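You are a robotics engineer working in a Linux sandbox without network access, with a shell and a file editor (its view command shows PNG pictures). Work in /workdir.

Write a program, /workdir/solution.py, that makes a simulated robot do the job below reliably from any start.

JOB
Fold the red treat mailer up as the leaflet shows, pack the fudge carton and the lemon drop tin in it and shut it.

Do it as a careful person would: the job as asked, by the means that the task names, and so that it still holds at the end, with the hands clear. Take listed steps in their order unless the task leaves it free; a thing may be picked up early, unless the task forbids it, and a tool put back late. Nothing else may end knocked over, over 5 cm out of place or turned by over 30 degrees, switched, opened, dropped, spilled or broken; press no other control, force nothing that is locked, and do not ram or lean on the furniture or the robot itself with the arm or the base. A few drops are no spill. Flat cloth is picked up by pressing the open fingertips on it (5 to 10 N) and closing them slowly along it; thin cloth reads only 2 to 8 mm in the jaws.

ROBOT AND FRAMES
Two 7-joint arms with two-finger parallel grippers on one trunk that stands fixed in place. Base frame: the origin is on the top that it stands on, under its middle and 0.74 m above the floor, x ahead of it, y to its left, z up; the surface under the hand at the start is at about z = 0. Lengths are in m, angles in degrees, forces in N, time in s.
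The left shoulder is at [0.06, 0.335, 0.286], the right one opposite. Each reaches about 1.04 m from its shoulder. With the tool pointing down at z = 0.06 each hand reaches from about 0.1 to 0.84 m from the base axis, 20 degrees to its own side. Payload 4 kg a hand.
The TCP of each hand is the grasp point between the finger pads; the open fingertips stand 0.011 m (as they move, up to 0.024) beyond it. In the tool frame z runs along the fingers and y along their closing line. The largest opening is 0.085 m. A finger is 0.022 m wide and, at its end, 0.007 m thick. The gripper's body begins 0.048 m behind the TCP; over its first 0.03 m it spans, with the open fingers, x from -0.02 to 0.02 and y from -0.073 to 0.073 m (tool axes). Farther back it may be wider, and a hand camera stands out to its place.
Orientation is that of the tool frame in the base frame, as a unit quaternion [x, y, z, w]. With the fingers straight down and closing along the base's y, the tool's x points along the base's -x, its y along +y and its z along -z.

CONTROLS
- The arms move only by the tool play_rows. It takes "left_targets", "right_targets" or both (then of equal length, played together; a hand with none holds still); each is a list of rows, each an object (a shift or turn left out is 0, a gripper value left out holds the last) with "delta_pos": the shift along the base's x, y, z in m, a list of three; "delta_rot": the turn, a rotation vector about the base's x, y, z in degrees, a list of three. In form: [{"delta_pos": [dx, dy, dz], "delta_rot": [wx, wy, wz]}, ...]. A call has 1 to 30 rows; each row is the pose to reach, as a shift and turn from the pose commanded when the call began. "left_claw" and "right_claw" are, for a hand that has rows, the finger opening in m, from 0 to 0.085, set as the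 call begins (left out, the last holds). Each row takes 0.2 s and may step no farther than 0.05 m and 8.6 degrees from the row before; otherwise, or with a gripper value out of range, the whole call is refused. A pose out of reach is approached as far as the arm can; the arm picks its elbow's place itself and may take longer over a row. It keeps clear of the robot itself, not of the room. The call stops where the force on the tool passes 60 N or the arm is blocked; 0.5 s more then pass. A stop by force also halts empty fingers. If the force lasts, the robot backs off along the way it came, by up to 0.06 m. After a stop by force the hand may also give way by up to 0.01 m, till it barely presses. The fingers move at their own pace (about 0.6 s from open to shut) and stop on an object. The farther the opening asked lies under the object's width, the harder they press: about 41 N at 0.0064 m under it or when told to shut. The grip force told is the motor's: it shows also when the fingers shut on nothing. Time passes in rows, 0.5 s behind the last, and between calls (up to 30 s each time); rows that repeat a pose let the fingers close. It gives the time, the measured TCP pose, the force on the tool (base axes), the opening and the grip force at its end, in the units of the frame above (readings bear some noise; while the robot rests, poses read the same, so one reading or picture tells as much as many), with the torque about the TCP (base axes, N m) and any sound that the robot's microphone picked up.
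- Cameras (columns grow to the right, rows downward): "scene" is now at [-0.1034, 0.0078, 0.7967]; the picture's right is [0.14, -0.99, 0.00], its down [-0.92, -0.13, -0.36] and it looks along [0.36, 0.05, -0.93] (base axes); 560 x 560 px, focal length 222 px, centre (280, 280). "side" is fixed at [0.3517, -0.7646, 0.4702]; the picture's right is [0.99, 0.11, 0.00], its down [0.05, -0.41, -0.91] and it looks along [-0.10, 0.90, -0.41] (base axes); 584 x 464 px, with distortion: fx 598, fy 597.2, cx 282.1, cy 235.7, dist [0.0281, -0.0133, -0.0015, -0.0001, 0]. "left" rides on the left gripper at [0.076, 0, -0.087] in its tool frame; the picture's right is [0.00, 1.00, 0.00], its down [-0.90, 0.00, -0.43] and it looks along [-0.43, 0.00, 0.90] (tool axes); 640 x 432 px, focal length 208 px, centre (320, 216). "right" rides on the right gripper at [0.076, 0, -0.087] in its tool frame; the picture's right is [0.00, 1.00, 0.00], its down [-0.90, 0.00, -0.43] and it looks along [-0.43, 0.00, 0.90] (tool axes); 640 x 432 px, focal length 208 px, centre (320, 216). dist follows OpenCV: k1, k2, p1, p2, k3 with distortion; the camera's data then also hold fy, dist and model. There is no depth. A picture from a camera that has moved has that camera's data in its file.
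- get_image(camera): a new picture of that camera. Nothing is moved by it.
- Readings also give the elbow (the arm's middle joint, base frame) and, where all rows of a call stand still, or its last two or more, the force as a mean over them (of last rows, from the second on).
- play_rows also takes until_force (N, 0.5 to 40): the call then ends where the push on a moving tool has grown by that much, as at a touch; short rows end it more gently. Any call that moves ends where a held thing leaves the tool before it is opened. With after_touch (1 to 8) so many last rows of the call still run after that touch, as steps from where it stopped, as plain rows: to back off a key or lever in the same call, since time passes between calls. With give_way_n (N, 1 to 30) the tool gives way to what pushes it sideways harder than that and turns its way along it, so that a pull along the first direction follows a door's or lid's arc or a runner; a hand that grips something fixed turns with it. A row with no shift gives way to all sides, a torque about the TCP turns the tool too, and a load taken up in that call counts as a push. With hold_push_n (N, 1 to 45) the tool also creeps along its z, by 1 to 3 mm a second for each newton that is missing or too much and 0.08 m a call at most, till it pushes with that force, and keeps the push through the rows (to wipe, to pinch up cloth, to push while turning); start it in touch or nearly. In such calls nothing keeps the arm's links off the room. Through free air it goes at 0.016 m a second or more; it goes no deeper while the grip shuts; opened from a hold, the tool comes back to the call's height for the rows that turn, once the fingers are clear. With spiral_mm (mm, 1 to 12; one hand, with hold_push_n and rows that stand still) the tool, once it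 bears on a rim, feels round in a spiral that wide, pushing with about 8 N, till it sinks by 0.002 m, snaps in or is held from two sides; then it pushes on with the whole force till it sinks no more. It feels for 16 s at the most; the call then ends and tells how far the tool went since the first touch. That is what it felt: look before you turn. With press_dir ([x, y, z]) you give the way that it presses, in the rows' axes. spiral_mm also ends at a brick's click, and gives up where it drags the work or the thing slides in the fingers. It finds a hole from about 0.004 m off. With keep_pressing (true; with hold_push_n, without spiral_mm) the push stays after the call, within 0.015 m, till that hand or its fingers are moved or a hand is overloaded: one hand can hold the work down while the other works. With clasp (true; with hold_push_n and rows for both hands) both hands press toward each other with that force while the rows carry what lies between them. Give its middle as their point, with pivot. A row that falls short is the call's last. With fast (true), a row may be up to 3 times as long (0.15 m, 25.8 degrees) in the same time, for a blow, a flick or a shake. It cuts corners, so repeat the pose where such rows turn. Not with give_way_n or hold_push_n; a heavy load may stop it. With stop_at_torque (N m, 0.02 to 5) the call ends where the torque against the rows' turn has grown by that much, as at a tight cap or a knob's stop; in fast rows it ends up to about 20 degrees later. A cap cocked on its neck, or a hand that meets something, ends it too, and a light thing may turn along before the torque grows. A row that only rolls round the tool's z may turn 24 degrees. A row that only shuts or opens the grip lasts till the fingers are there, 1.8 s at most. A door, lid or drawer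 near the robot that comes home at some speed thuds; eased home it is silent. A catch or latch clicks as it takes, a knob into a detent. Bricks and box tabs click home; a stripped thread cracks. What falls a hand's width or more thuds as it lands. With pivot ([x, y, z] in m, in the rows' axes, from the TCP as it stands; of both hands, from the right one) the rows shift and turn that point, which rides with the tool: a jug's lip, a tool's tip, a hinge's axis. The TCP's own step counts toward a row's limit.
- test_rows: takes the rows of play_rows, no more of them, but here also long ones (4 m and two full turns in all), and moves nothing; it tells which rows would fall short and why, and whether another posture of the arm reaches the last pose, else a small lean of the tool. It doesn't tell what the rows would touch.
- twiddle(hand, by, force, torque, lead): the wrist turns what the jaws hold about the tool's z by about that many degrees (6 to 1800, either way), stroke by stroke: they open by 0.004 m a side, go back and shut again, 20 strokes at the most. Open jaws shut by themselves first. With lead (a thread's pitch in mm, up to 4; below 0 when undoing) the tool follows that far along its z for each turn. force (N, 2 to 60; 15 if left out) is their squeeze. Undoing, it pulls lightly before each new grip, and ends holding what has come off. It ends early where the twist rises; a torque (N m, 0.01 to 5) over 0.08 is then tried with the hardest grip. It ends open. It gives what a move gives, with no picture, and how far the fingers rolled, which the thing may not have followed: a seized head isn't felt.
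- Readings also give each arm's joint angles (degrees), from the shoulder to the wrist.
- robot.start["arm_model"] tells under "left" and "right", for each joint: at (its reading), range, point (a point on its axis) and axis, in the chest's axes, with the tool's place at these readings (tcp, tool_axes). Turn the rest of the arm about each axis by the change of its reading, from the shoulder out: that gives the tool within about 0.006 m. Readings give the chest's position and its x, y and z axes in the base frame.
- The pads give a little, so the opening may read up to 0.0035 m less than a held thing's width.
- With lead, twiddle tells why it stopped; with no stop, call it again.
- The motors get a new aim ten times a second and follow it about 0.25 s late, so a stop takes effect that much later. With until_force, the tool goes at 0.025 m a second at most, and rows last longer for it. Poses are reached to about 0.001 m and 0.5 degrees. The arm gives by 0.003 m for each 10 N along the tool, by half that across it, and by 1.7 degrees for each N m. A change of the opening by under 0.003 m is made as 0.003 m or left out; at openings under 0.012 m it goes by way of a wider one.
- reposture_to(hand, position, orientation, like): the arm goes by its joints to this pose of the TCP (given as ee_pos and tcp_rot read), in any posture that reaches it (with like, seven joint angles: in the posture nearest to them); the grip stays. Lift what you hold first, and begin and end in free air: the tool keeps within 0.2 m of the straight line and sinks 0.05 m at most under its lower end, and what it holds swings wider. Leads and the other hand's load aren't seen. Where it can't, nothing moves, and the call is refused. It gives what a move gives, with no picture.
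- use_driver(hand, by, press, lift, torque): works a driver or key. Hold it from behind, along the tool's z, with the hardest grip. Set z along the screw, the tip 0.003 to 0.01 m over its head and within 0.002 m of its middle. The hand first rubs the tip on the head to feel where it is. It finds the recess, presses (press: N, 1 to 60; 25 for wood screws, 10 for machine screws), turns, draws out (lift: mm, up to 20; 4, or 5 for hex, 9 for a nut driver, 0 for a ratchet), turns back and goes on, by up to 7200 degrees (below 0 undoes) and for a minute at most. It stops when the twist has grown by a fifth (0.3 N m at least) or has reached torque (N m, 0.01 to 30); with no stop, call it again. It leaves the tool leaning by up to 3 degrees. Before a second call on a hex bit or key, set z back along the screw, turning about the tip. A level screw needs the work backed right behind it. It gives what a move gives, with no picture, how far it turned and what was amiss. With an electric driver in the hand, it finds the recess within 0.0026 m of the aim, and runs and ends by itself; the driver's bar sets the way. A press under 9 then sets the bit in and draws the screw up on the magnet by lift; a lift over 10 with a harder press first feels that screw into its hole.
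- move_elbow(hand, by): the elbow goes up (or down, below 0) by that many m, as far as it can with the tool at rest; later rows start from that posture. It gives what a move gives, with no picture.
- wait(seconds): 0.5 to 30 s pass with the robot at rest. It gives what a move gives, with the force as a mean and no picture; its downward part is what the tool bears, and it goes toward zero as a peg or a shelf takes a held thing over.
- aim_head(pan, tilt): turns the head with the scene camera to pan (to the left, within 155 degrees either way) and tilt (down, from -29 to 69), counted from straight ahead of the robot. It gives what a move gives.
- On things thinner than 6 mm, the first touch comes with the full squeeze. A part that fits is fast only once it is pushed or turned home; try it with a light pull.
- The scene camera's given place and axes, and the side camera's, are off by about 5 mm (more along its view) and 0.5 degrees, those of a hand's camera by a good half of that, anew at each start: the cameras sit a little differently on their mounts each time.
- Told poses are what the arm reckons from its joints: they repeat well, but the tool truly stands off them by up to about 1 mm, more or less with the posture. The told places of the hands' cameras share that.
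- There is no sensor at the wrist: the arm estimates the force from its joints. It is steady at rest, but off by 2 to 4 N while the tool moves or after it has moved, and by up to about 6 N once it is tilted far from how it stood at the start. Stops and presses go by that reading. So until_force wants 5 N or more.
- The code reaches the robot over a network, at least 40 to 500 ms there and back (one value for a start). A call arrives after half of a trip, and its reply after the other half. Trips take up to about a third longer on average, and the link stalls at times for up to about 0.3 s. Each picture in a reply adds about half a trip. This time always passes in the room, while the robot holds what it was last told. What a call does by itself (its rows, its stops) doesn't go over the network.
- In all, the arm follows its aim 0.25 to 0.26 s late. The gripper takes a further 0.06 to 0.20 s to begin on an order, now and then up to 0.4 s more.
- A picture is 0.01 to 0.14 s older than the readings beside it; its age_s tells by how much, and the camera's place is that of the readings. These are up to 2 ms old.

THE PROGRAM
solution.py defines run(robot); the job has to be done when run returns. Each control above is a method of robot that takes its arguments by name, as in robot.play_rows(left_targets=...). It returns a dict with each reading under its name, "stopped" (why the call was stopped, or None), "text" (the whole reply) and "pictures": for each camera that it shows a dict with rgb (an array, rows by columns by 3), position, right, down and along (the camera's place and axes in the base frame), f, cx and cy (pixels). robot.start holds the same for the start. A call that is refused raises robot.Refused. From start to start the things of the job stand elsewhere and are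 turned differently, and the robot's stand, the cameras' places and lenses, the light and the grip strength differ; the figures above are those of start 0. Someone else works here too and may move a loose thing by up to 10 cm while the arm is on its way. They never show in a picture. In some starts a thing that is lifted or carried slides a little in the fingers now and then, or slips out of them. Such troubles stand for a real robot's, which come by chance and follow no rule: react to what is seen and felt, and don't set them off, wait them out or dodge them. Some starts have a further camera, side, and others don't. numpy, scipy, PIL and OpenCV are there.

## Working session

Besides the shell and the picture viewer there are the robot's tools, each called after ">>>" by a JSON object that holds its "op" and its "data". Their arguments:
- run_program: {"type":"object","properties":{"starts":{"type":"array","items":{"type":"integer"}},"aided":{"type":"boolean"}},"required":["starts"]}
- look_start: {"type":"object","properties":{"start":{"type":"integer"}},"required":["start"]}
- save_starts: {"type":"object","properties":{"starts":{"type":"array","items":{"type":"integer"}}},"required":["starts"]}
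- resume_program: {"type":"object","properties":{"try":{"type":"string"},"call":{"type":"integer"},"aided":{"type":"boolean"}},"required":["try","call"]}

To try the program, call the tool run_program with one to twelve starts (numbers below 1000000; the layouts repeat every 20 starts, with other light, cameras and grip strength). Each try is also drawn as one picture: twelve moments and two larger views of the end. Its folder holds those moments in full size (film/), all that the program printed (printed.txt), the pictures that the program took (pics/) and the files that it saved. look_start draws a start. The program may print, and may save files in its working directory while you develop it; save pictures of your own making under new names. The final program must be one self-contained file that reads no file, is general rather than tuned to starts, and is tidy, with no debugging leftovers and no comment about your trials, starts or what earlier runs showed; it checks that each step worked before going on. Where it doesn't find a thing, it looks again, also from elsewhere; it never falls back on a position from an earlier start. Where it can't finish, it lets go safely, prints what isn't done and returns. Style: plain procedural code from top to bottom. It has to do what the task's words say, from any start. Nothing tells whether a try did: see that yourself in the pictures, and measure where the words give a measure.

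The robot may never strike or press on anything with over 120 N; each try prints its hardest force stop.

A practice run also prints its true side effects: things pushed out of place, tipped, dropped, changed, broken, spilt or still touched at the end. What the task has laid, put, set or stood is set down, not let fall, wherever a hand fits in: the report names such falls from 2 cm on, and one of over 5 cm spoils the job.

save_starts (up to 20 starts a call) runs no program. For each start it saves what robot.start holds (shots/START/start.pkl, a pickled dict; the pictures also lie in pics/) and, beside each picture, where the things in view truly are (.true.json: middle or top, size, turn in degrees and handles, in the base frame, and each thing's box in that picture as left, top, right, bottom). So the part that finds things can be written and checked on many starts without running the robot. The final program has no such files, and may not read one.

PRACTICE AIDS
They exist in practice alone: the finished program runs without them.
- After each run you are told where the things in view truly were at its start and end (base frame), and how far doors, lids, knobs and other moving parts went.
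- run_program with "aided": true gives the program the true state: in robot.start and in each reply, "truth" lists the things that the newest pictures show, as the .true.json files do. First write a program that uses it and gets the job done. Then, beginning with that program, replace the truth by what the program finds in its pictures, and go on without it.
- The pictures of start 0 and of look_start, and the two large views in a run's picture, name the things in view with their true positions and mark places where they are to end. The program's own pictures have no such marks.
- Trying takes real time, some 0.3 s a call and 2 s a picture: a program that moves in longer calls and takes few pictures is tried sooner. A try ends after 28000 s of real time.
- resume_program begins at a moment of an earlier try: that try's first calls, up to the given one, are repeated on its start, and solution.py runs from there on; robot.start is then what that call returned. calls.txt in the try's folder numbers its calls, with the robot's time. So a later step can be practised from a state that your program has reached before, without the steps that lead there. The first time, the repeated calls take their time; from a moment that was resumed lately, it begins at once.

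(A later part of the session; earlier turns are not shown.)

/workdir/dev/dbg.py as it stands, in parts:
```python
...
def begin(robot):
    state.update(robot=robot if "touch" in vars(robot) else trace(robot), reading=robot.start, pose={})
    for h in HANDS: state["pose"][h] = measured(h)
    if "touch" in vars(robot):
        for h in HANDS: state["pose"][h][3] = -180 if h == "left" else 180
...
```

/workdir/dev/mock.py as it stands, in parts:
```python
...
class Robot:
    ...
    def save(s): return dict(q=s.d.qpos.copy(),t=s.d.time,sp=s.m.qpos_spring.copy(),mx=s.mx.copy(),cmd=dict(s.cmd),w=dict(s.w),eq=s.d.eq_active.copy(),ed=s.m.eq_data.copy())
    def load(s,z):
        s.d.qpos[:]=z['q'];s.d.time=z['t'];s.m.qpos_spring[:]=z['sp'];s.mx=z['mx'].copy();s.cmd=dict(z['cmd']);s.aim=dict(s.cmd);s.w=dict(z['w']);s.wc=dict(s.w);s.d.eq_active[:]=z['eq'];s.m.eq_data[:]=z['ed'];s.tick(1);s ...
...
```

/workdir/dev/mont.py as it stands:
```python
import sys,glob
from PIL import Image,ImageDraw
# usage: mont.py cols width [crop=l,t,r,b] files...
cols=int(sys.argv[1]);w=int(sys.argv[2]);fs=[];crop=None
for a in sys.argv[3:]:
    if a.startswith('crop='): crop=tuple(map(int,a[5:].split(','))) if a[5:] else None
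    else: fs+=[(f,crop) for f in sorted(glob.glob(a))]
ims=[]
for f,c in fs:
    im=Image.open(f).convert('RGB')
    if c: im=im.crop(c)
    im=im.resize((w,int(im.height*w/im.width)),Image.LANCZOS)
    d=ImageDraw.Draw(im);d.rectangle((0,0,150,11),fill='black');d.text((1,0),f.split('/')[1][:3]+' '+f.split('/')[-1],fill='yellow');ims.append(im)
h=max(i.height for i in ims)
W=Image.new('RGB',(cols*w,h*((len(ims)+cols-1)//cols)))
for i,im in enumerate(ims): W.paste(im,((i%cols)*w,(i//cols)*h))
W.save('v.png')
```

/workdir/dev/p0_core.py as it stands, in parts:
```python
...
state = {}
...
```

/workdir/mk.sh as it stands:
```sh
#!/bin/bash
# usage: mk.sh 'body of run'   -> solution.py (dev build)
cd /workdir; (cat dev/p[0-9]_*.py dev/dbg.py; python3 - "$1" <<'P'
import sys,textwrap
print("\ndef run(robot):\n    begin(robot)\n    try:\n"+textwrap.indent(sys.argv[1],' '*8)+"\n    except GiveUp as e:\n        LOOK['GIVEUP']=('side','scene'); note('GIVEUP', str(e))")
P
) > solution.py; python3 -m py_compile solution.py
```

View /workdir/v.png

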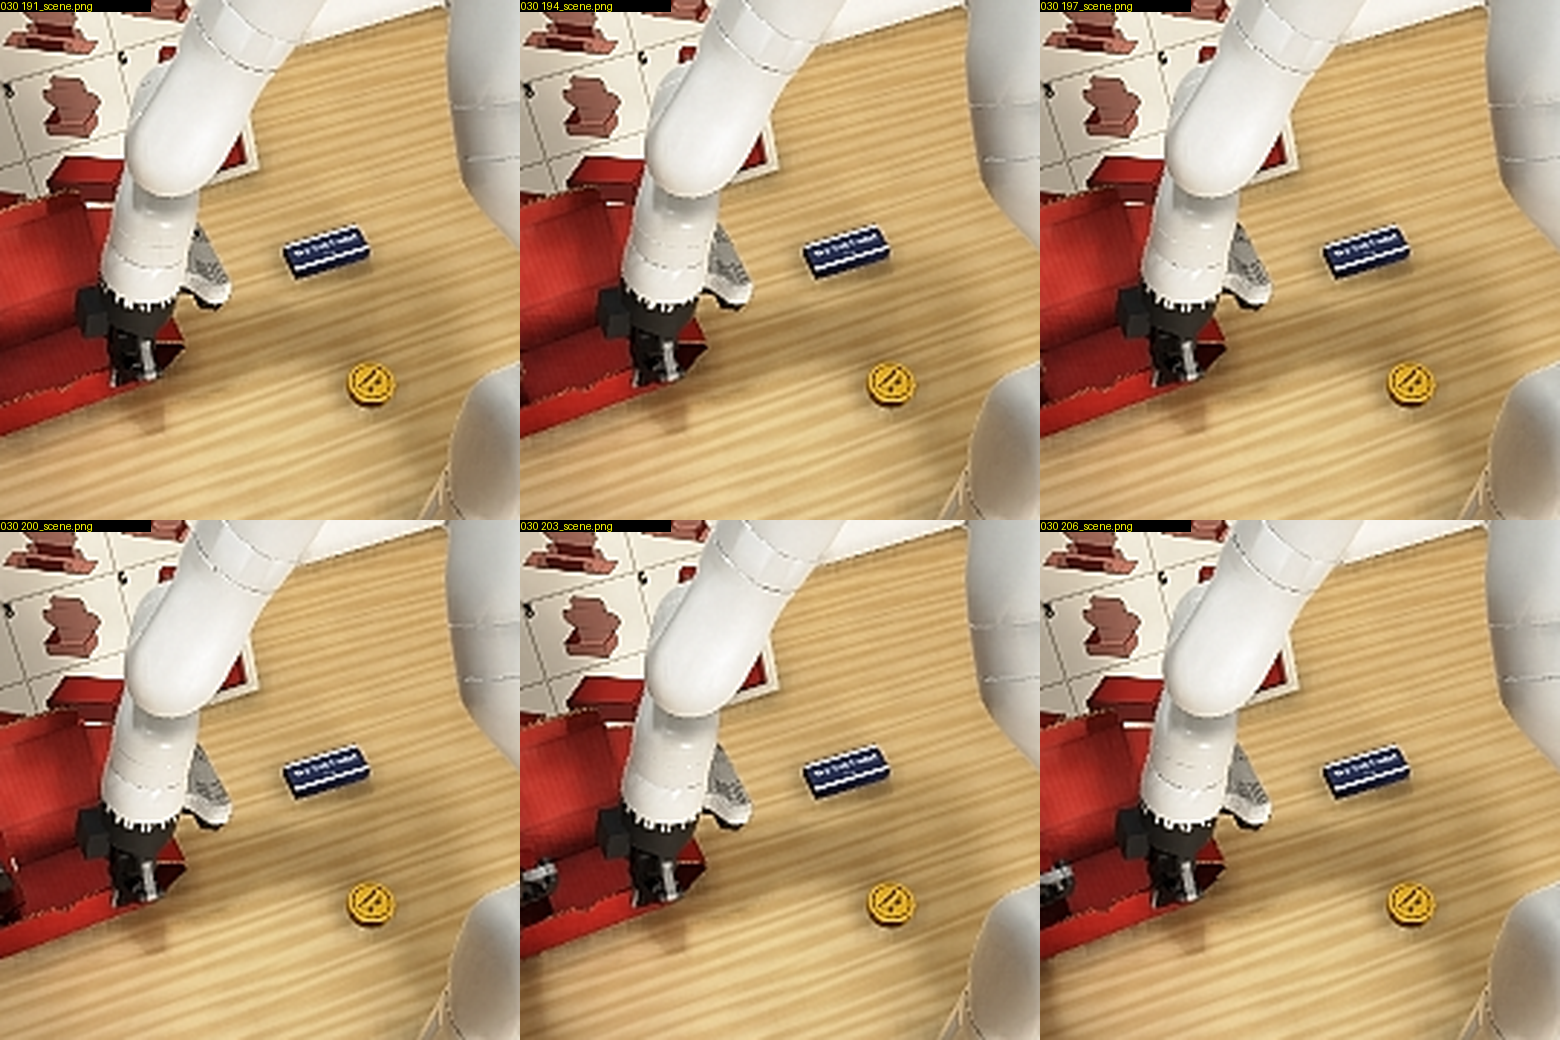

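```bash
cd /workdir; python3 dev/mont.py 3 520 crop=110,180,250,320 $(ls runs/030_start13/pics/*scene.png | tail -9|head -6)
```

```text
(no output)
```

View /workdir/v.png

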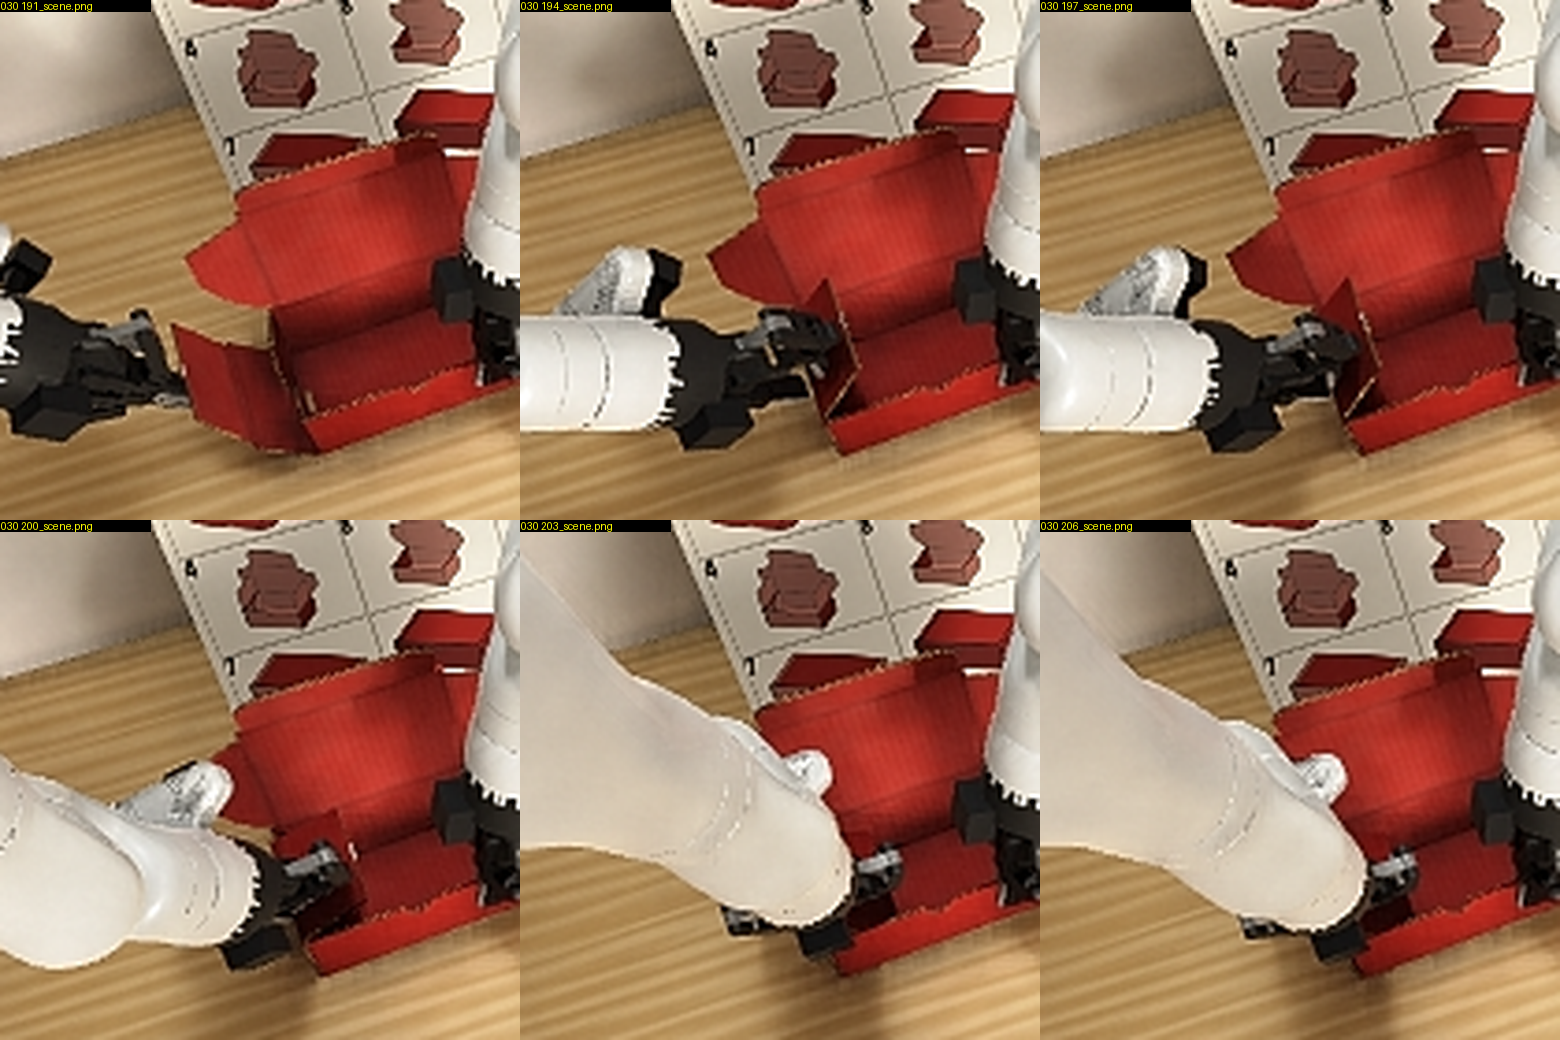

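```bash
cd /workdir
tail -5 runs/030_start13/calls.txt | cut -c1-150
./mk.sh 'LOOK["h"]=("side","scene"); ONLY[0]="^(l|bw|fw)"
state["box"]=SIDES_POSE+(0,-30,0); state["holder"]="right"
side=-1;hand="left"
go(hand,[side_pose(side,100,40,10,20,60),side_pose(side,125,60,30,12,85),side_pose(side,165,60,45,5,85)],60.,jaws=85);note("h","free",opening(hand))
go(hand,[side_pose(side,145,42,48,6,85),side_pose(side,120,48,48,8,85),side_pose(side,97,52,48,10,85)],60.);note("h","upright",err(hand))
go(hand,[side_pose(side,97,52,46,12,60)],40.,jaws=60,pause=.4);note("h",opening(hand),err(hand))
go(hand,[side_pose(side,97,50,34,15,48)],40.,jaws=48,pause=.4);note("h",opening(hand),err(hand))
go(hand,[side_pose(side,97,40,18,20,42)],40.,jaws=42,pause=.4);note("h",opening(hand),err(hand))
go(hand,[side_pose(side,96,28,4,22,32)],40.,jaws=32,pause=.4);note("h",opening(hand),err(hand))
for w in (20,13,9):
    go(hand, [side_pose(side, 95, 22, 0, 22, w)], 40.0, jaws=w,pause=.4);note("h",opening(hand),err(hand))
go(hand, [side_pose(side, 95, 14, 0, 22, 9)], 25.0,pause=.4);note("h",opening(hand),err(hand))'
```

```text
172 283.4 s get_image
173 283.4 s get_image
174 285.0 s play_rows
175 285.1 s get_image
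176 285.2 s get_image
```

>>> {"op": "resume_program", "data": {"try": "030_start13", "call": 174, "aided": true}}

```text
start 13: the program ran to its end; ended at 303 s after 30 calls; force stops 0; side effects: treat box front is still touched; treat box left side is still touched; treat box left roll is still touched; treat box left inner is still touched; picture: runs/031_start13/film.png
truly, at the start (base frame, m): red treat mailer middle [0.36, -0.087, 0.002], turned -29.0 degrees; fudge carton middle [0.44, -0.376, 0.009], turned -93.0 degrees; red treat mailer inside top [0.362, -0.084, 0.003], turned -29.0 degrees; lemon drop tin middle [0.256, -0.338, 0.009], turned -63.0 degrees; red treat mailer back wall middle [0.399, -0.017, 0.002], turned to -0.0 degrees (shut 90.0, open 0.0); red treat mailer front wall middle [0.321, -0.157, 0.002], turned to 0.0 degrees (shut 90.0, open 0.0); red treat mailer left back ear middle [0.3, 0.037, 0.002], turned to 0.0 degrees (shut 90.0, open 0.0); red treat mailer left outer wall middle [0.253, -0.027, 0.002], turned to -0.0 degrees (shut 90.0, open 0.0); red treat mailer right back ear middle [0.497, -0.073, 0.002], turned to 0.0 degrees (shut 90.0, open 0.0); red treat mailer lid middle [0.438, 0.052, 0.002], turned to -0.0 degrees (shut 90.0, open 0.0); red treat mailer right outer wall middle [0.467, -0.147, 0.002], turned to -0.0 degrees (shut 90.0, open 0.0); red treat mailer left wall top middle [0.225, -0.011, 0.002], turned to -0.0 degrees (shut 90.0, open 0.0); red treat mailer left front ear middle [0.223, -0.101, 0.002], turned to -0.0 degrees (shut 90.0, open 0.0); red treat mailer left lid wing middle [0.348, 0.103, 0.002], turned to 0.0 degrees (shut 90.0, open 0.0); red treat mailer right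 front ear middle [0.419, -0.211, 0.002], turned to -0.0 degrees (shut 90.0, open 0.0); red treat mailer right wall top middle [0.495, -0.163, 0.002], turned to -0.0 degrees (shut 90.0, open 0.0)
truly, at the end (base frame, m): red treat mailer middle [0.41, -0.031, 0.002], turned -90.0 degrees; fudge carton middle [0.44, -0.376, 0.009], turned -93.0 degrees; red treat mailer inside top [0.414, -0.031, 0.003], turned -90.0 degrees; lemon drop tin middle [0.256, -0.338, 0.009], turned -63.0 degrees; red treat mailer left front ear middle [0.38, 0.06, 0.029], turned to 88.5 degrees (shut 90.0, open 0.0); red treat mailer left outer wall middle [0.409, 0.075, 0.028], turned to 65.8 degrees (shut 90.0, open 0.0); red treat mailer left inner wall middle [0.409, 0.061, 0.061], turned to 112.3 degrees (shut 90.0, open 0.0); red treat mailer left wall top middle [0.409, 0.088, 0.058], turned to 1.3 degrees (shut 90.0, open 0.0); red treat mailer right front ear middle [0.381, -0.122, 0.029], turned to 87.1 degrees (shut 90.0, open 0.0); red treat mailer left back ear middle [0.445, 0.062, 0.033], turned to 84.5 degrees (shut 90.0, open 0.0); red treat mailer front wall middle [0.358, -0.031, 0.03], turned to 90.1 degrees (shut 90.0, open 0.0); red treat mailer right inner wall middle [0.41, -0.139, 0.065], turned to 71.0 degrees (shut 90.0, open 0.0); red treat mailer right outer wall middle [0.41, -0.143, 0.023], turned to 48.0 degrees (shut 90.0, open 0.0); red treat mailer right wall top middle [0.41, -0.163, 0.048], turned to 32.4 degrees (shut 90.0, open 0.0); red treat mailer right back ear middle [0.446, -0.124, 0.034], turned to 79.9 degrees (shut 90.0, open 0.0); red treat mailer left lid wing middle [0.485, 0.073, 0.107], turned to 0.1 degrees (shut 90.0, open 0.0)
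truly, parts that move: red treat mailer back wall turns from 90 (shut) to 0 (open) degrees: -0 at the start, -0 to 92.7 on the way, 77.7 at the end; red treat mailer front wall turns from 90 (shut) to 0 (open) degrees: 0 at the start, 0 to 90.5 on the way, 90.1 at the end; red treat mailer left back ear turns from 90 (shut) to 0 (open) degrees: 0 at the start, 0 to 120.9 on the way, 84.5 at the end; red treat mailer left outer wall turns from 90 (shut) to 0 (open) degrees: -0 at the start, -0 to 90.6 on the way, 65.8 at the end; red treat mailer right back ear turns from 90 (shut) to 0 (open) degrees: 0 at the start, 0 to 87.9 on the way, 79.9 at the end; red treat mailer lid turns from 90 (shut) to 0 (open) degrees: -0 at the start, -0.8 to -0 on the way, -0.7 at the end; red treat mailer right outer wall turns from 90 (shut) to 0 (open) degrees: -0 at the start, -0 to 51.7 on the way, 48 at the end; red treat mailer left wall top turns from 90 (shut) to 0 (open) degrees: -0 at the start, -9.1 to 76.8 on the way, 1.3 at the end
 288 h free 85.1 | off 1.0 -0.0 0.0 tilt 0 fw=90 lbe=78 lfe=88 liw=17 low=50 lwt=43
 290 h upright L d[ -1.8   4.1 -11.1] z79.5 F[1 4 0] | off 2.0 -0.0 0.0 tilt 0 fw=90 lbe=85 lfe=88 liw=17 low=77 lwt=42
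 292 h 66.9 L d[ -0.6   7.4 -13.2] z73.0 F[1 5 0] | off 4.0 -0.0 0.0 tilt 0 fw=90 lbe=80 lfe=88 liw=74 low=63 lwt=11
 294 h 59.3 L d[ -1.8   7.2 -13.7] z66.5 F[1 7 1] | off 5.0 -1.0 0.0 tilt 0 fw=90 lbe=79 lfe=88 liw=111 low=60 lwt=-9
 295 h 57.4 L d[-0.8  2.1 -6.5] z59.7 F[ 0  1 10] | off 3.0 -0.0 0.0 tilt 0 fw=90 lbe=91 lfe=88 liw=113 low=69
 297 h 58.1 L d[ 0.4 -5.4 -0.3] z50.4 F[ 1 -7 21] | off 0.0 0.0 0.0 tilt 0 bw=80 fw=90 lbe=121 lfe=89 liw=110 low=80 lwt=2
 299 h 59.7 L d[-1.  -0.9 -4.1] z40.3 F[ 1 -4 16] | off 0.0 0.0 0.0 tilt 0 bw=78 fw=90 lbe=106 lfe=88 liw=112 low=74
 300 h 61.2 L d[-0.8  2.1 -7. ] z37.5 F[ 3 -2 10] | off 0.0 0.0 0.0 tilt 0 fw=90 lbe=89 lfe=88 liw=112 low=68
 302 h 61.9 L d[-1.3  1.8 -7.8] z36.7 F[ 2 -2  9] | off 0.0 0.0 0.0 tilt 1 fw=90 lbe=85 lfe=88 liw=112 low=66
 303 h 62.3 L d[-0.8  1.5 -1. ] z35.5 F[ 1  0 25] | off 1.0 -0.0 0.0 tilt 0 fw=90 lbe=84 lfe=88 liw=112 low=66
```

```bash
cd /workdir; python3 dev/mont.py 3 520 crop=170,60,450,330 $(ls runs/031_start13/pics/*side.png | tail -10|head -3) ; cp v.png v1.png; python3 dev/mont.py 3 520 crop=60,150,260,350 $(ls runs/031_start13/pics/*scene.png | tail -10|head -3); python3 -c "
from PIL import Image
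a=Image.open('v1.png');b=Image.open('v.png');c=Image.new('RGB',(a.width,a.height+b.height));c.paste(a,(0,0));c.paste(b,(0,a.height));c.save('v.png')"; ls runs/031_start13
```

```text
calls.txt
film
film.png
pics
printed.txt
solution.py
```

View /workdir/v.png

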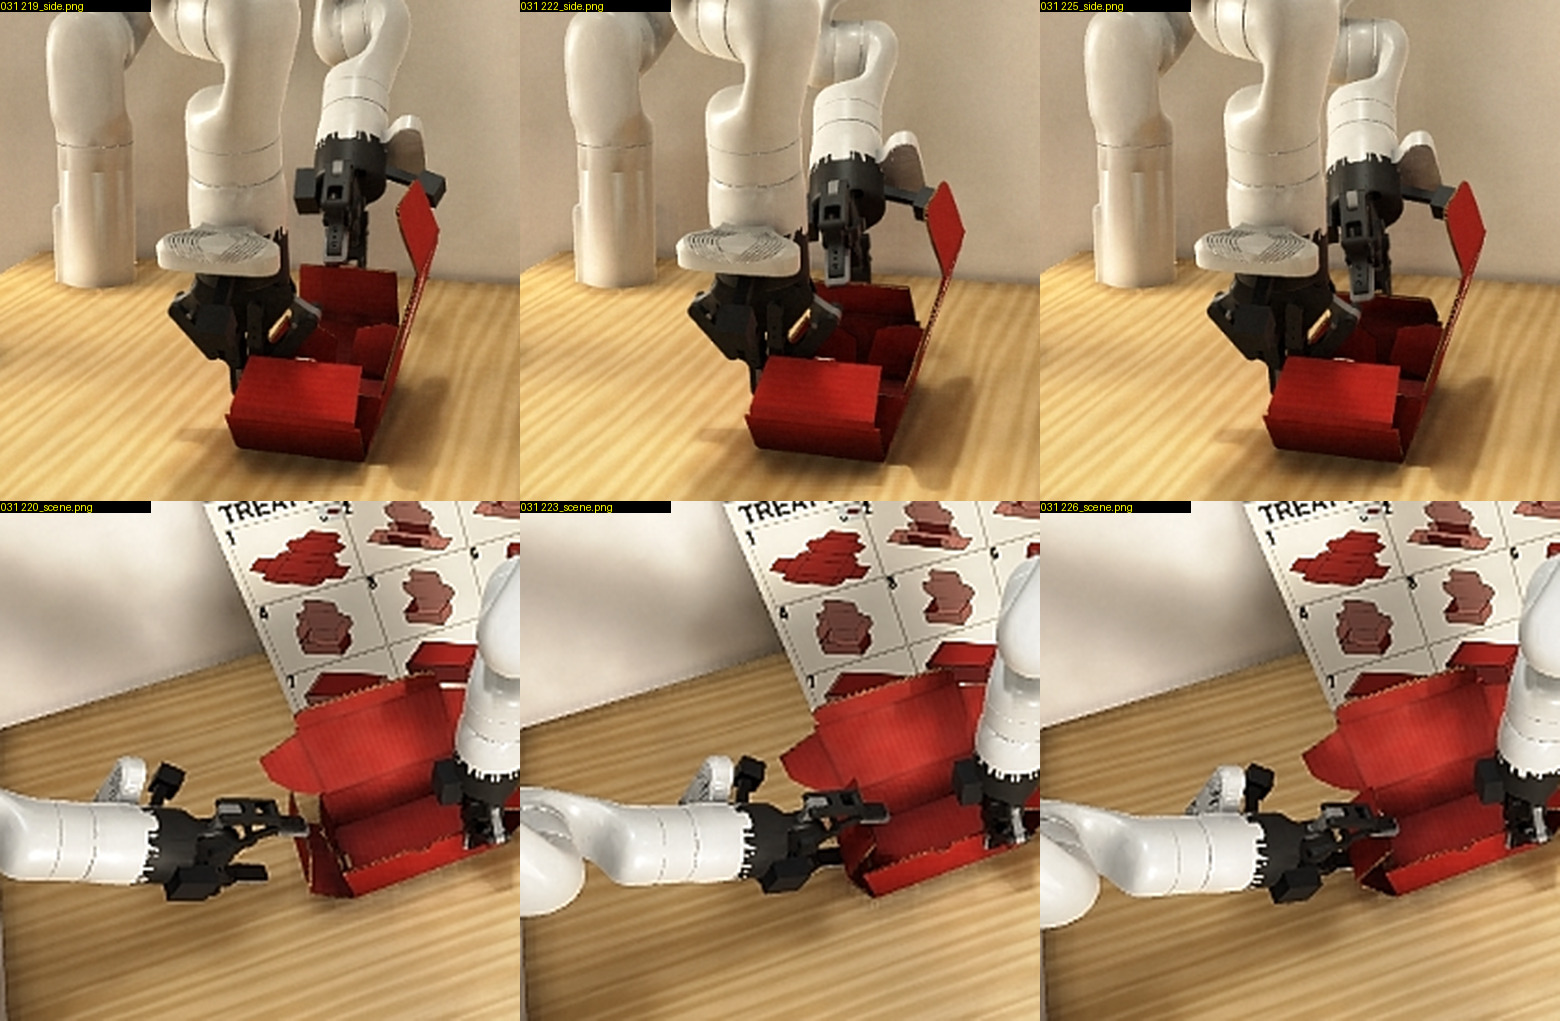

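```bash
cd /workdir; ./mk.sh 'LOOK["h"]=("side",); ONLY[0]="^(l|bw|fw)"
state["box"]=SIDES_POSE+(0,-30,0); state["holder"]="right"
side=-1;hand="left"
go(hand,[side_pose(side,100,50,10,20,60),side_pose(side,125,70,30,12,85),side_pose(side,165,70,45,5,85)],60.,jaws=85);state["pose"][hand]=measured(hand)
go(hand,[side_pose(side,145,42,48,6,85),side_pose(side,120,48,48,8,85),side_pose(side,97,52,48,10,85)],60.);note("h","upright",err(hand))
go(hand,[side_pose(side,97,52,46,12,60)],40.,jaws=60,pause=.4);note("h",opening(hand),err(hand))
go(hand,[side_pose(side,97,50,34,15,48)],40.,jaws=48,pause=.4);note("h",opening(hand),err(hand))
go(hand,[side_pose(side,97,40,18,20,42)],40.,jaws=42,pause=.4);note("h",opening(hand),err(hand))
go(hand,[side_pose(side,96,28,4,22,32)],40.,jaws=32,pause=.4);note("h",opening(hand),err(hand))
for w in (20,13,9):
    go(hand, [side_pose(side, 95, 22, 0, 22, w)], 40.0, jaws=w,pause=.4);note("h",opening(hand),err(hand))
go(hand, [side_pose(side, 95, 14, 0, 22, 9)], 25.0,pause=.4);note("h",opening(hand),err(hand))'
```

```text
(no output)
```

>>> {"op": "resume_program", "data": {"try": "030_start13", "call": 174, "aided": true}}

```text
start 13: the program ran to its end; ended at 289 s after 3 calls; force stops 0; side effects: treat box front is still touched; picture: runs/032_start13/film.png
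truly, at the start (base frame, m): red treat mailer middle [0.36, -0.087, 0.002], turned -29.0 degrees; fudge carton middle [0.44, -0.376, 0.009], turned -93.0 degrees; red treat mailer inside top [0.362, -0.084, 0.003], turned -29.0 degrees; lemon drop tin middle [0.256, -0.338, 0.009], turned -63.0 degrees; red treat mailer back wall middle [0.399, -0.017, 0.002], turned to -0.0 degrees (shut 90.0, open 0.0); red treat mailer front wall middle [0.321, -0.157, 0.002], turned to 0.0 degrees (shut 90.0, open 0.0); red treat mailer left back ear middle [0.3, 0.037, 0.002], turned to 0.0 degrees (shut 90.0, open 0.0); red treat mailer left outer wall middle [0.253, -0.027, 0.002], turned to -0.0 degrees (shut 90.0, open 0.0); red treat mailer right back ear middle [0.497, -0.073, 0.002], turned to 0.0 degrees (shut 90.0, open 0.0); red treat mailer lid middle [0.438, 0.052, 0.002], turned to -0.0 degrees (shut 90.0, open 0.0); red treat mailer right outer wall middle [0.467, -0.147, 0.002], turned to -0.0 degrees (shut 90.0, open 0.0); red treat mailer left wall top middle [0.225, -0.011, 0.002], turned to -0.0 degrees (shut 90.0, open 0.0); red treat mailer left front ear middle [0.223, -0.101, 0.002], turned to -0.0 degrees (shut 90.0, open 0.0); red treat mailer left lid wing middle [0.348, 0.103, 0.002], turned to 0.0 degrees (shut 90.0, open 0.0); red treat mailer right front ear middle [0.419, -0.211, 0.002], turned to -0.0 degrees (shut 90.0, open 0.0); red treat mailer right wall top middle [0.495, -0.163, 0.002], turned to -0.0 degrees (shut 90.0, open 0.0)
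truly, at the end (base frame, m): red treat mailer middle [0.41, -0.031, 0.002], turned -90.0 degrees; fudge carton middle [0.44, -0.376, 0.009], turned -93.0 degrees; red treat mailer inside top [0.414, -0.031, 0.003], turned -90.0 degrees; lemon drop tin middle [0.256, -0.338, 0.009], turned -63.0 degrees; red treat mailer left inner wall middle [0.41, 0.089, 0.08], turned to 17.3 degrees (shut 90.0, open 0.0); red treat mailer right front ear middle [0.381, -0.122, 0.03], turned to 87.1 degrees (shut 90.0, open 0.0); red treat mailer left wall top middle [0.41, 0.099, 0.05], turned to 42.9 degrees (shut 90.0, open 0.0); red treat mailer front wall middle [0.358, -0.031, 0.031], turned to 89.6 degrees (shut 90.0, open 0.0); red treat mailer right inner wall middle [0.411, -0.14, 0.065], turned to 71.1 degrees (shut 90.0, open 0.0); red treat mailer left outer wall middle [0.41, 0.081, 0.024], turned to 50.0 degrees (shut 90.0, open 0.0); red treat mailer left front ear middle [0.381, 0.059, 0.03], turned to 88.5 degrees (shut 90.0, open 0.0); red treat mailer right outer wall middle [0.41, -0.144, 0.024], turned to 48.0 degrees (shut 90.0, open 0.0); red treat mailer left back ear middle [0.446, 0.063, 0.033], turned to 77.8 degrees (shut 90.0, open 0.0); red treat mailer right wall top middle [0.411, -0.164, 0.048], turned to 32.4 degrees (shut 90.0, open 0.0); red treat mailer left lid wing middle [0.485, 0.072, 0.107], turned to 0.1 degrees (shut 90.0, open 0.0); red treat mailer right back ear middle [0.446, -0.125, 0.033], turned to 79.9 degrees (shut 90.0, open 0.0)
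truly, parts that move: red treat mailer back wall turns from 90 (shut) to 0 (open) degrees: -0 at the start, -0 to -0 on the way, -0 at the end; red treat mailer front wall turns from 90 (shut) to 0 (open) degrees: 0 at the start, 0 to 90.3 on the way, 89.6 at the end; red treat mailer left back ear turns from 90 (shut) to 0 (open) degrees: 0 at the start, 0 to 88.8 on the way, 77.8 at the end; red treat mailer left outer wall turns from 90 (shut) to 0 (open) degrees: -0 at the start, -0 to 86.6 on the way, 50 at the end; red treat mailer right back ear turns from 90 (shut) to 0 (open) degrees: 0 at the start, 0 to 79.9 on the way, 79.9 at the end; red treat mailer lid turns from 90 (shut) to 0 (open) degrees: -0 at the start, -0 to -0 on the way, -0 at the end; red treat mailer right outer wall turns from 90 (shut) to 0 (open) degrees: -0 at the start, -0 to 48 on the way, 48 at the end; red treat mailer left wall top turns from 90 (shut) to 0 (open) degrees: -0 at the start, -0 to 76.8 on the way, 42.9 at the end
     > stopped in row 11 (left hand): the arm was blocked (upper arm on somet
 289 GIVEUP the left hand was stopped: stopped in row 11 (left hand): the arm was blocked (upper arm on something outside); the commanded pose is now the measured one | off 1.0 -0.0 0.0 tilt 0 fw=90 lbe=78 lfe=88 liw=17 low=50 lwt=43
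```

```bash
cd /workdir; ./mk.sh 'LOOK["h"]=("side",); ONLY[0]="^(l|bw|fw)"; ELB[0]=1
state["box"]=SIDES_POSE+(0,-30,0); state["holder"]="right"
side=-1;hand="left"
go(hand,[side_pose(side,100,50,10,20,60),side_pose(side,125,70,30,12,85),side_pose(side,146,64,36,5,85)],60.,jaws=85);state["pose"][hand]=measured(hand)
state["pose"]["right"]=wall_grip(1)
slide_box(1,SIDES_POSE+(0,-70,0));note("h")
go(hand,[side_pose(side,145,42,48,6,85),side_pose(side,120,48,48,8,85),side_pose(side,97,52,48,10,85)],60.);note("h","upright",err(hand))
go(hand,[side_pose(side,97,52,46,12,60)],40.,jaws=60,pause=.4);note("h",opening(hand),err(hand))
go(hand,[side_pose(side,97,50,34,15,48)],40.,jaws=48,pause=.4);note("h",opening(hand),err(hand))
go(hand,[side_pose(side,97,40,18,20,42)],40.,jaws=42,pause=.4);note("h",opening(hand),err(hand))
go(hand,[side_pose(side,96,28,4,22,32)],40.,jaws=32,pause=.4);note("h",opening(hand),err(hand))
for w in (20,13,9):
    go(hand, [side_pose(side, 95, 22, 0, 22, w)], 40.0, jaws=w,pause=.4);note("h",opening(hand),err(hand))
go(hand, [side_pose(side, 95, 14, 0, 22, 9)], 25.0,pause=.4);note("h",opening(hand),err(hand))'
```

```text
(no output)
```

>>> {"op": "resume_program", "data": {"try": "030_start13", "call": 174, "aided": true}}

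```text
start 13: the program ran to its end; ended at 291 s after 6 calls; force stops 0; side effects: treat box front is still touched; picture: runs/033_start13/film.png
truly, at the start (base frame, m): red treat mailer middle [0.36, -0.087, 0.002], turned -29.0 degrees; fudge carton middle [0.44, -0.376, 0.009], turned -93.0 degrees; red treat mailer inside top [0.362, -0.084, 0.003], turned -29.0 degrees; lemon drop tin middle [0.256, -0.338, 0.009], turned -63.0 degrees; red treat mailer back wall middle [0.399, -0.017, 0.002], turned to -0.0 degrees (shut 90.0, open 0.0); red treat mailer front wall middle [0.321, -0.157, 0.002], turned to 0.0 degrees (shut 90.0, open 0.0); red treat mailer left back ear middle [0.3, 0.037, 0.002], turned to 0.0 degrees (shut 90.0, open 0.0); red treat mailer left outer wall middle [0.253, -0.027, 0.002], turned to -0.0 degrees (shut 90.0, open 0.0); red treat mailer right back ear middle [0.497, -0.073, 0.002], turned to 0.0 degrees (shut 90.0, open 0.0); red treat mailer lid middle [0.438, 0.052, 0.002], turned to -0.0 degrees (shut 90.0, open 0.0); red treat mailer right outer wall middle [0.467, -0.147, 0.002], turned to -0.0 degrees (shut 90.0, open 0.0); red treat mailer left wall top middle [0.225, -0.011, 0.002], turned to -0.0 degrees (shut 90.0, open 0.0); red treat mailer left front ear middle [0.223, -0.101, 0.002], turned to -0.0 degrees (shut 90.0, open 0.0); red treat mailer left lid wing middle [0.348, 0.103, 0.002], turned to 0.0 degrees (shut 90.0, open 0.0); red treat mailer right front ear middle [0.419, -0.211, 0.002], turned to -0.0 degrees (shut 90.0, open 0.0); red treat mailer right wall top middle [0.495, -0.163, 0.002], turned to -0.0 degrees (shut 90.0, open 0.0)
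truly, at the end (base frame, m): red treat mailer middle [0.41, -0.071, 0.002], turned -90.0 degrees; fudge carton middle [0.44, -0.376, 0.009], turned -93.0 degrees; red treat mailer inside top [0.414, -0.071, 0.003], turned -90.0 degrees; lemon drop tin middle [0.256, -0.338, 0.009], turned -63.0 degrees; red treat mailer left inner wall middle [0.409, 0.06, 0.076], turned to 16.3 degrees (shut 90.0, open 0.0); red treat mailer right front ear middle [0.381, -0.162, 0.029], turned to 87.1 degrees (shut 90.0, open 0.0); red treat mailer left wall top middle [0.409, 0.065, 0.045], turned to 39.9 degrees (shut 90.0, open 0.0); red treat mailer front wall middle [0.358, -0.071, 0.03], turned to 89.9 degrees (shut 90.0, open 0.0); red treat mailer right inner wall middle [0.41, -0.179, 0.065], turned to 71.1 degrees (shut 90.0, open 0.0); red treat mailer left outer wall middle [0.409, 0.044, 0.022], turned to 43.6 degrees (shut 90.0, open 0.0); red treat mailer right outer wall middle [0.41, -0.184, 0.023], turned to 48.0 degrees (shut 90.0, open 0.0); red treat mailer left front ear middle [0.38, 0.02, 0.029], turned to 88.4 degrees (shut 90.0, open 0.0); red treat mailer right wall top middle [0.41, -0.204, 0.048], turned to 32.4 degrees (shut 90.0, open 0.0); red treat mailer left back ear middle [0.445, 0.024, 0.033], turned to 77.7 degrees (shut 90.0, open 0.0); red treat mailer right back ear middle [0.446, -0.165, 0.033], turned to 79.9 degrees (shut 90.0, open 0.0); red treat mailer left lid wing middle [0.484, 0.032, 0.107], turned to 0.1 degrees (shut 90.0, open 0.0)
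truly, parts that move: red treat mailer back wall turns from 90 (shut) to 0 (open) degrees: -0 at the start, -0 to -0 on the way, -0 at the end; red treat mailer front wall turns from 90 (shut) to 0 (open) degrees: 0 at the start, 0 to 90.3 on the way, 89.9 at the end; red treat mailer left back ear turns from 90 (shut) to 0 (open) degrees: 0 at the start, 0 to 88.8 on the way, 77.7 at the end; red treat mailer left outer wall turns from 90 (shut) to 0 (open) degrees: -0 at the start, -0 to 86.6 on the way, 43.6 at the end; red treat mailer right back ear turns from 90 (shut) to 0 (open) degrees: 0 at the start, 0 to 79.9 on the way, 79.9 at the end; red treat mailer lid turns from 90 (shut) to 0 (open) degrees: -0 at the start, -0 to -0 on the way, -0 at the end; red treat mailer right outer wall turns from 90 (shut) to 0 (open) degrees: -0 at the start, -0 to 48 on the way, 48 at the end; red treat mailer left wall top turns from 90 (shut) to 0 (open) degrees: -0 at the start, -0 to 76.8 on the way, 39.9 at the end
 289 slid  | elb L[37 63] R[-37  62] q7 64 31
 289 h  | off 1.0 -1.0 0.0 tilt 0 fw=90 lbe=78 lfe=88 liw=16 low=44 lwt=40 | elb L[37 63] R[-37  62] q7 64 31
     > stopped in row 3 (left hand): the arm was blocked (upper arm on someth
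 290 GIVEUP the left hand was stopped: stopped in row 3 (left hand): the arm was blocked (upper arm on something outside); the commanded pose is now the measured one | off 1.0 -0.0 0.0 tilt 0 fw=90 lbe=78 lfe=88 liw=16 low=44 lwt=40 | elb L[36 62] R[-37  62] q7 72 31
```

```bash
cd /workdir; ls runs/033_start13/film; cat dev/top.py | head -40; python3 - <<'E'
import pickle,numpy as np
s=pickle.load(open('shots/13/start.pkl','rb'))
print(s.keys())
m=s['arm_model']['left']
print(m if not isinstance(m,dict) else {k:(v if k!='joints' else None) for k,v in m.items()})
for j in (m['joints'] if 'joints' in m else []): print(j)
E
```

```text
00_283s.png
01_283s.png
02_283s.png
03_291s.png
04_291s.png
05_291s.png
06_291s.png
07_291s.png
08_291s.png
09_291s.png
10_291s.png
11_291s.png
import numpy as np,cv2,sys
sys.path.insert(0,'dev')
from ortho import *
s=280
Y,X=np.meshgrid(np.arange(0.7*s,-0.7*s,-1)/s,np.arange(0.9*s,-0.3*s,-1)/s)
P=np.stack([X,Y,0*X],-1);ims=[]
for k in range(20):
    c=load(f'shots/{k}/pics/000_scene.png');uv,z=proj(c,P)
    im=cv2.remap(c['rgb'],(uv[...,0]-.5).astype('f'),(uv[...,1]-.5).astype('f'),cv2.INTER_LINEAR)
    for x in np.arange(-.2,.9,.2):
        for y in np.arange(-.6,.7,.2): cv2.circle(im,(int((.7-y)*s),int((.9-x)*s)),2 if abs(x)+abs(y)>.01 else 4,(0,255,0),-1)
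    cv2.putText(im,str(k),(5,25),0,.9,(0,0,0),2);ims.append(im)
Image.fromarray(np.vstack([np.hstack(ims[i*5:i*5+5]) for i in range(4)])).save('v.png')
dict_keys(['stopped', 'text', 'time_s', 'left_ee_pos', 'left_tcp_rot', 'left_force', 'left_torque', 'left_gripper_width', 'left_grasp_force', 'left_joint angles', 'left_elbow', 'right_ee_pos', 'right_tcp_rot', 'right_force', 'right_torque', 'right_gripper_width', 'right_grasp_force', 'right_joint angles', 'right_elbow', 'chest position', 'chest axes', 'head pan, tilt', 'pictures', 'arm_model'])
{'at': [57.42, 27.91, 10.56, 80.16, -5.14, 72.4, 133.35], 'range': [[-175.0, 175.0], [-126.0, 126.0], [-175.0, 175.0], [2.0, 145.0], [-175.0, 175.0], [-117.0, 117.0], [-175.0, 175.0]], 'point': [[0.06, 0.33, -0.1283], [0.0645, 0.3329, 0.0], [0.1229, 0.2533, 0.1859], [0.1712, 0.1661, 0.3713], [0.3033, 0.0178, 0.3077], [0.3726, -0.0556, 0.2757], [0.3726, -0.0557, 0.1083]], 'axis': [[0.0, 0.0, -1.0], [0.8427, 0.5385, 0.0], [0.252, -0.3944, 0.8837], [0.7412, 0.6658, 0.0858], [0.6561, -0.6914, -0.3023], [0.7255, 0.6883, 0.0004], [0.0003, 0.0002, -1.0]], 'slides': [False, False, False, False, False, False, False], 'tcp': [0.3726, -0.0557, -0.0338], 'tool_axes': [[-1.0, -0.0025, -0.0003], [-0.0025, 1.0, 0.0002], [0.0003, 0.0002, -1.0]]}
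```

View /workdir/runs/033_start13/film.png

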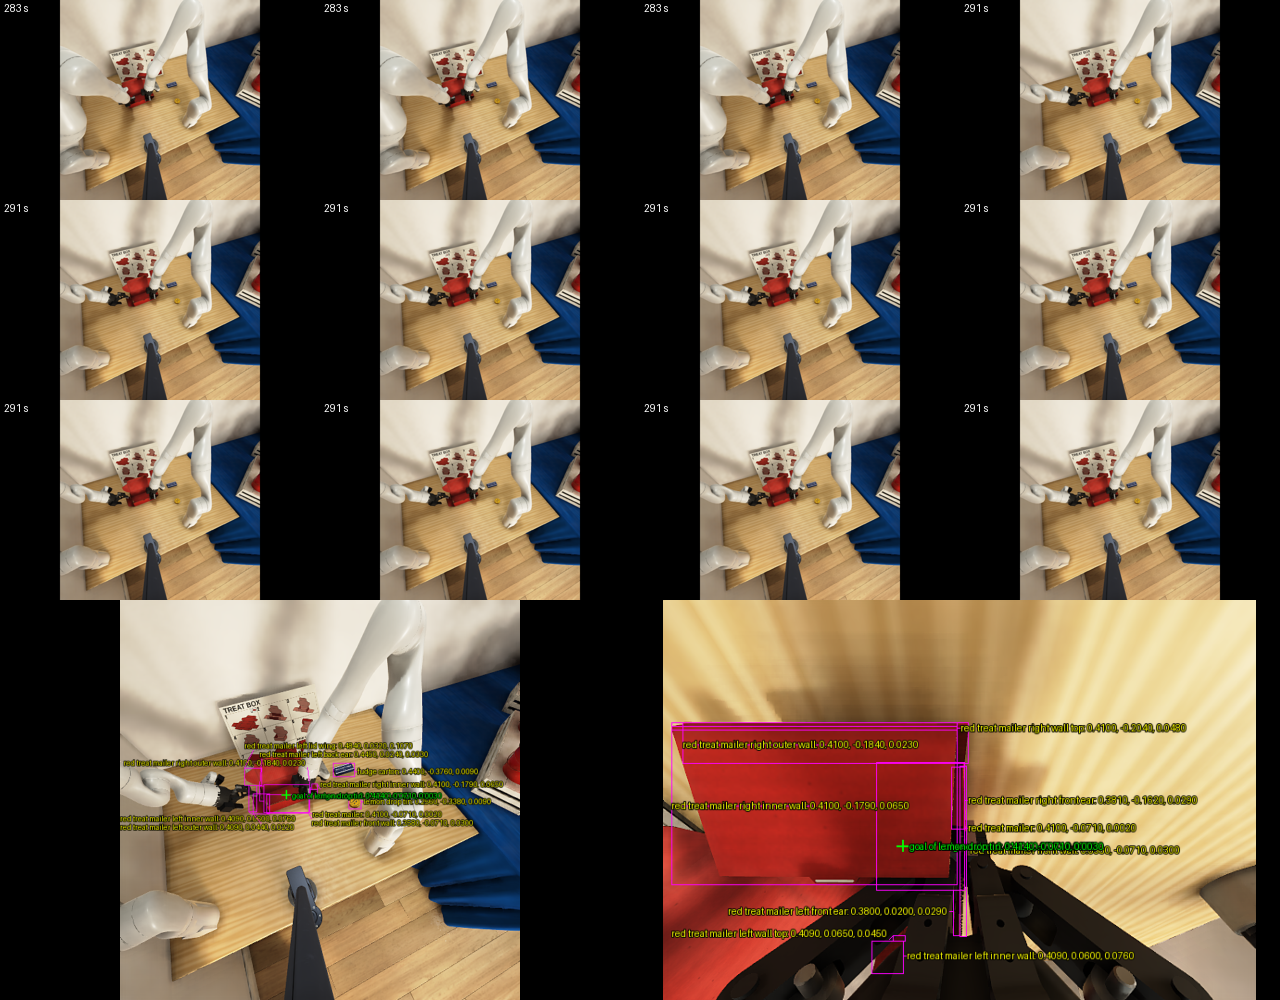

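```bash
cd /workdir; cat > dev/p1_arm.py <<'E'
# ---------------------------------------------------------------- keeping the elbows in

def arm_at(hand, joints):
    """TCP, tool orientation and elbow for these joint angles, from the robot's own arm model."""
    model, start = state["arms"][hand], state["reading"]
    rot, shift, elbow = Rotation.from_matrix(np.array(start["chest axes"]).T), np.array(start["chest position"]), None
    for index, (angle, zero, point, axis) in enumerate(zip(joints, model["at"], model["point"], model["axis"])):
        place = rot.apply(point) + shift
        if index == 3:
            elbow = place
        rot = rot * Rotation.from_rotvec(np.array(axis) * (angle - zero), degrees=True)
        shift = place - rot.apply(point)
    tool = rot * Rotation.from_matrix(np.array(model["tool_axes"]).T)
    return 1000 * (rot.apply(model["tcp"]) + shift), tool, 1000 * elbow


def set_elbow(hand, out):
    """Swing the elbow until it stands 'out' mm from the robot's middle, the hand staying where it is."""
    pose = state["pose"][hand]
    goal = orientation(pose)

    def misses(joints):
        tcp, tool, elbow = arm_at(hand, joints)
        return np.r_[tcp - pose[:3], 300 * (tool * goal.inv()).as_rotvec(),
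                     0.1 * (elbow[1] - (out if hand == "left" else -out))]
    low, high = np.array(state["arms"][hand]["range"]).T
    now = np.clip(state["reading"][hand + "_joint angles"], low + 4.1, high - 4.1)
    joints = least_squares(misses, now, bounds=(low + 4, high - 4), max_nfev=30).x
    state["reading"] = state["robot"].reposture_to(hand=hand, position=(pose[:3] / 1000).tolist(),
                                                   orientation=goal.as_quat().tolist(), like=joints.tolist())
E
sed -i 's/reading=robot.start, pose={})/reading=robot.start, pose={}, arms=robot.start.get("arm_model"))/' dev/dbg.py
./mk.sh 'state["box"]=SIDES_POSE+0.
def show(w):
    r=state["reading"]
    print("%4.0f"%r["time_s"],w,*["%s e%s q%s"%(h[0],np.round(100*np.array(r[h+"_elbow"])).astype(int),np.round(r[h+"_joint angles"]).astype(int)) for h in HANDS])
def both(x,z,l,a): fly({hand_at(s):[raised(side_pose(s,x,z,l,a),150)] for s in (1,-1)})
print([np.round(arm_at(h,robot.start[h+"_joint angles"])[2]) for h in HANDS]);show("start")
both(150,50,20,5);show("A")
for h in HANDS: set_elbow(h,200)
show("set");print(err())
fly({h:[state["pose"][h]]*20 for h in HANDS});show("still")
for i in range(2):
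    both(150,50,48,5);show("48");both(100,30,0,22);show("0")
both(236,15,25,0);show("catch")
fly({hand_at(s):[raised(ear_pose(s,1,0),150)] for s in (1,-1)});show("ear0")
fly({hand_at(s):[raised(ear_pose(s,1,100),150)] for s in (1,-1)});show("ear100")
for h in HANDS: set_elbow(h,200)
show("set")
fly({hand_at(s):[raised(ear_pose(s,1,0),150)] for s in (1,-1)});show("ear0")
both(150,50,20,5);show("A")'
```

```text
(no output)
```

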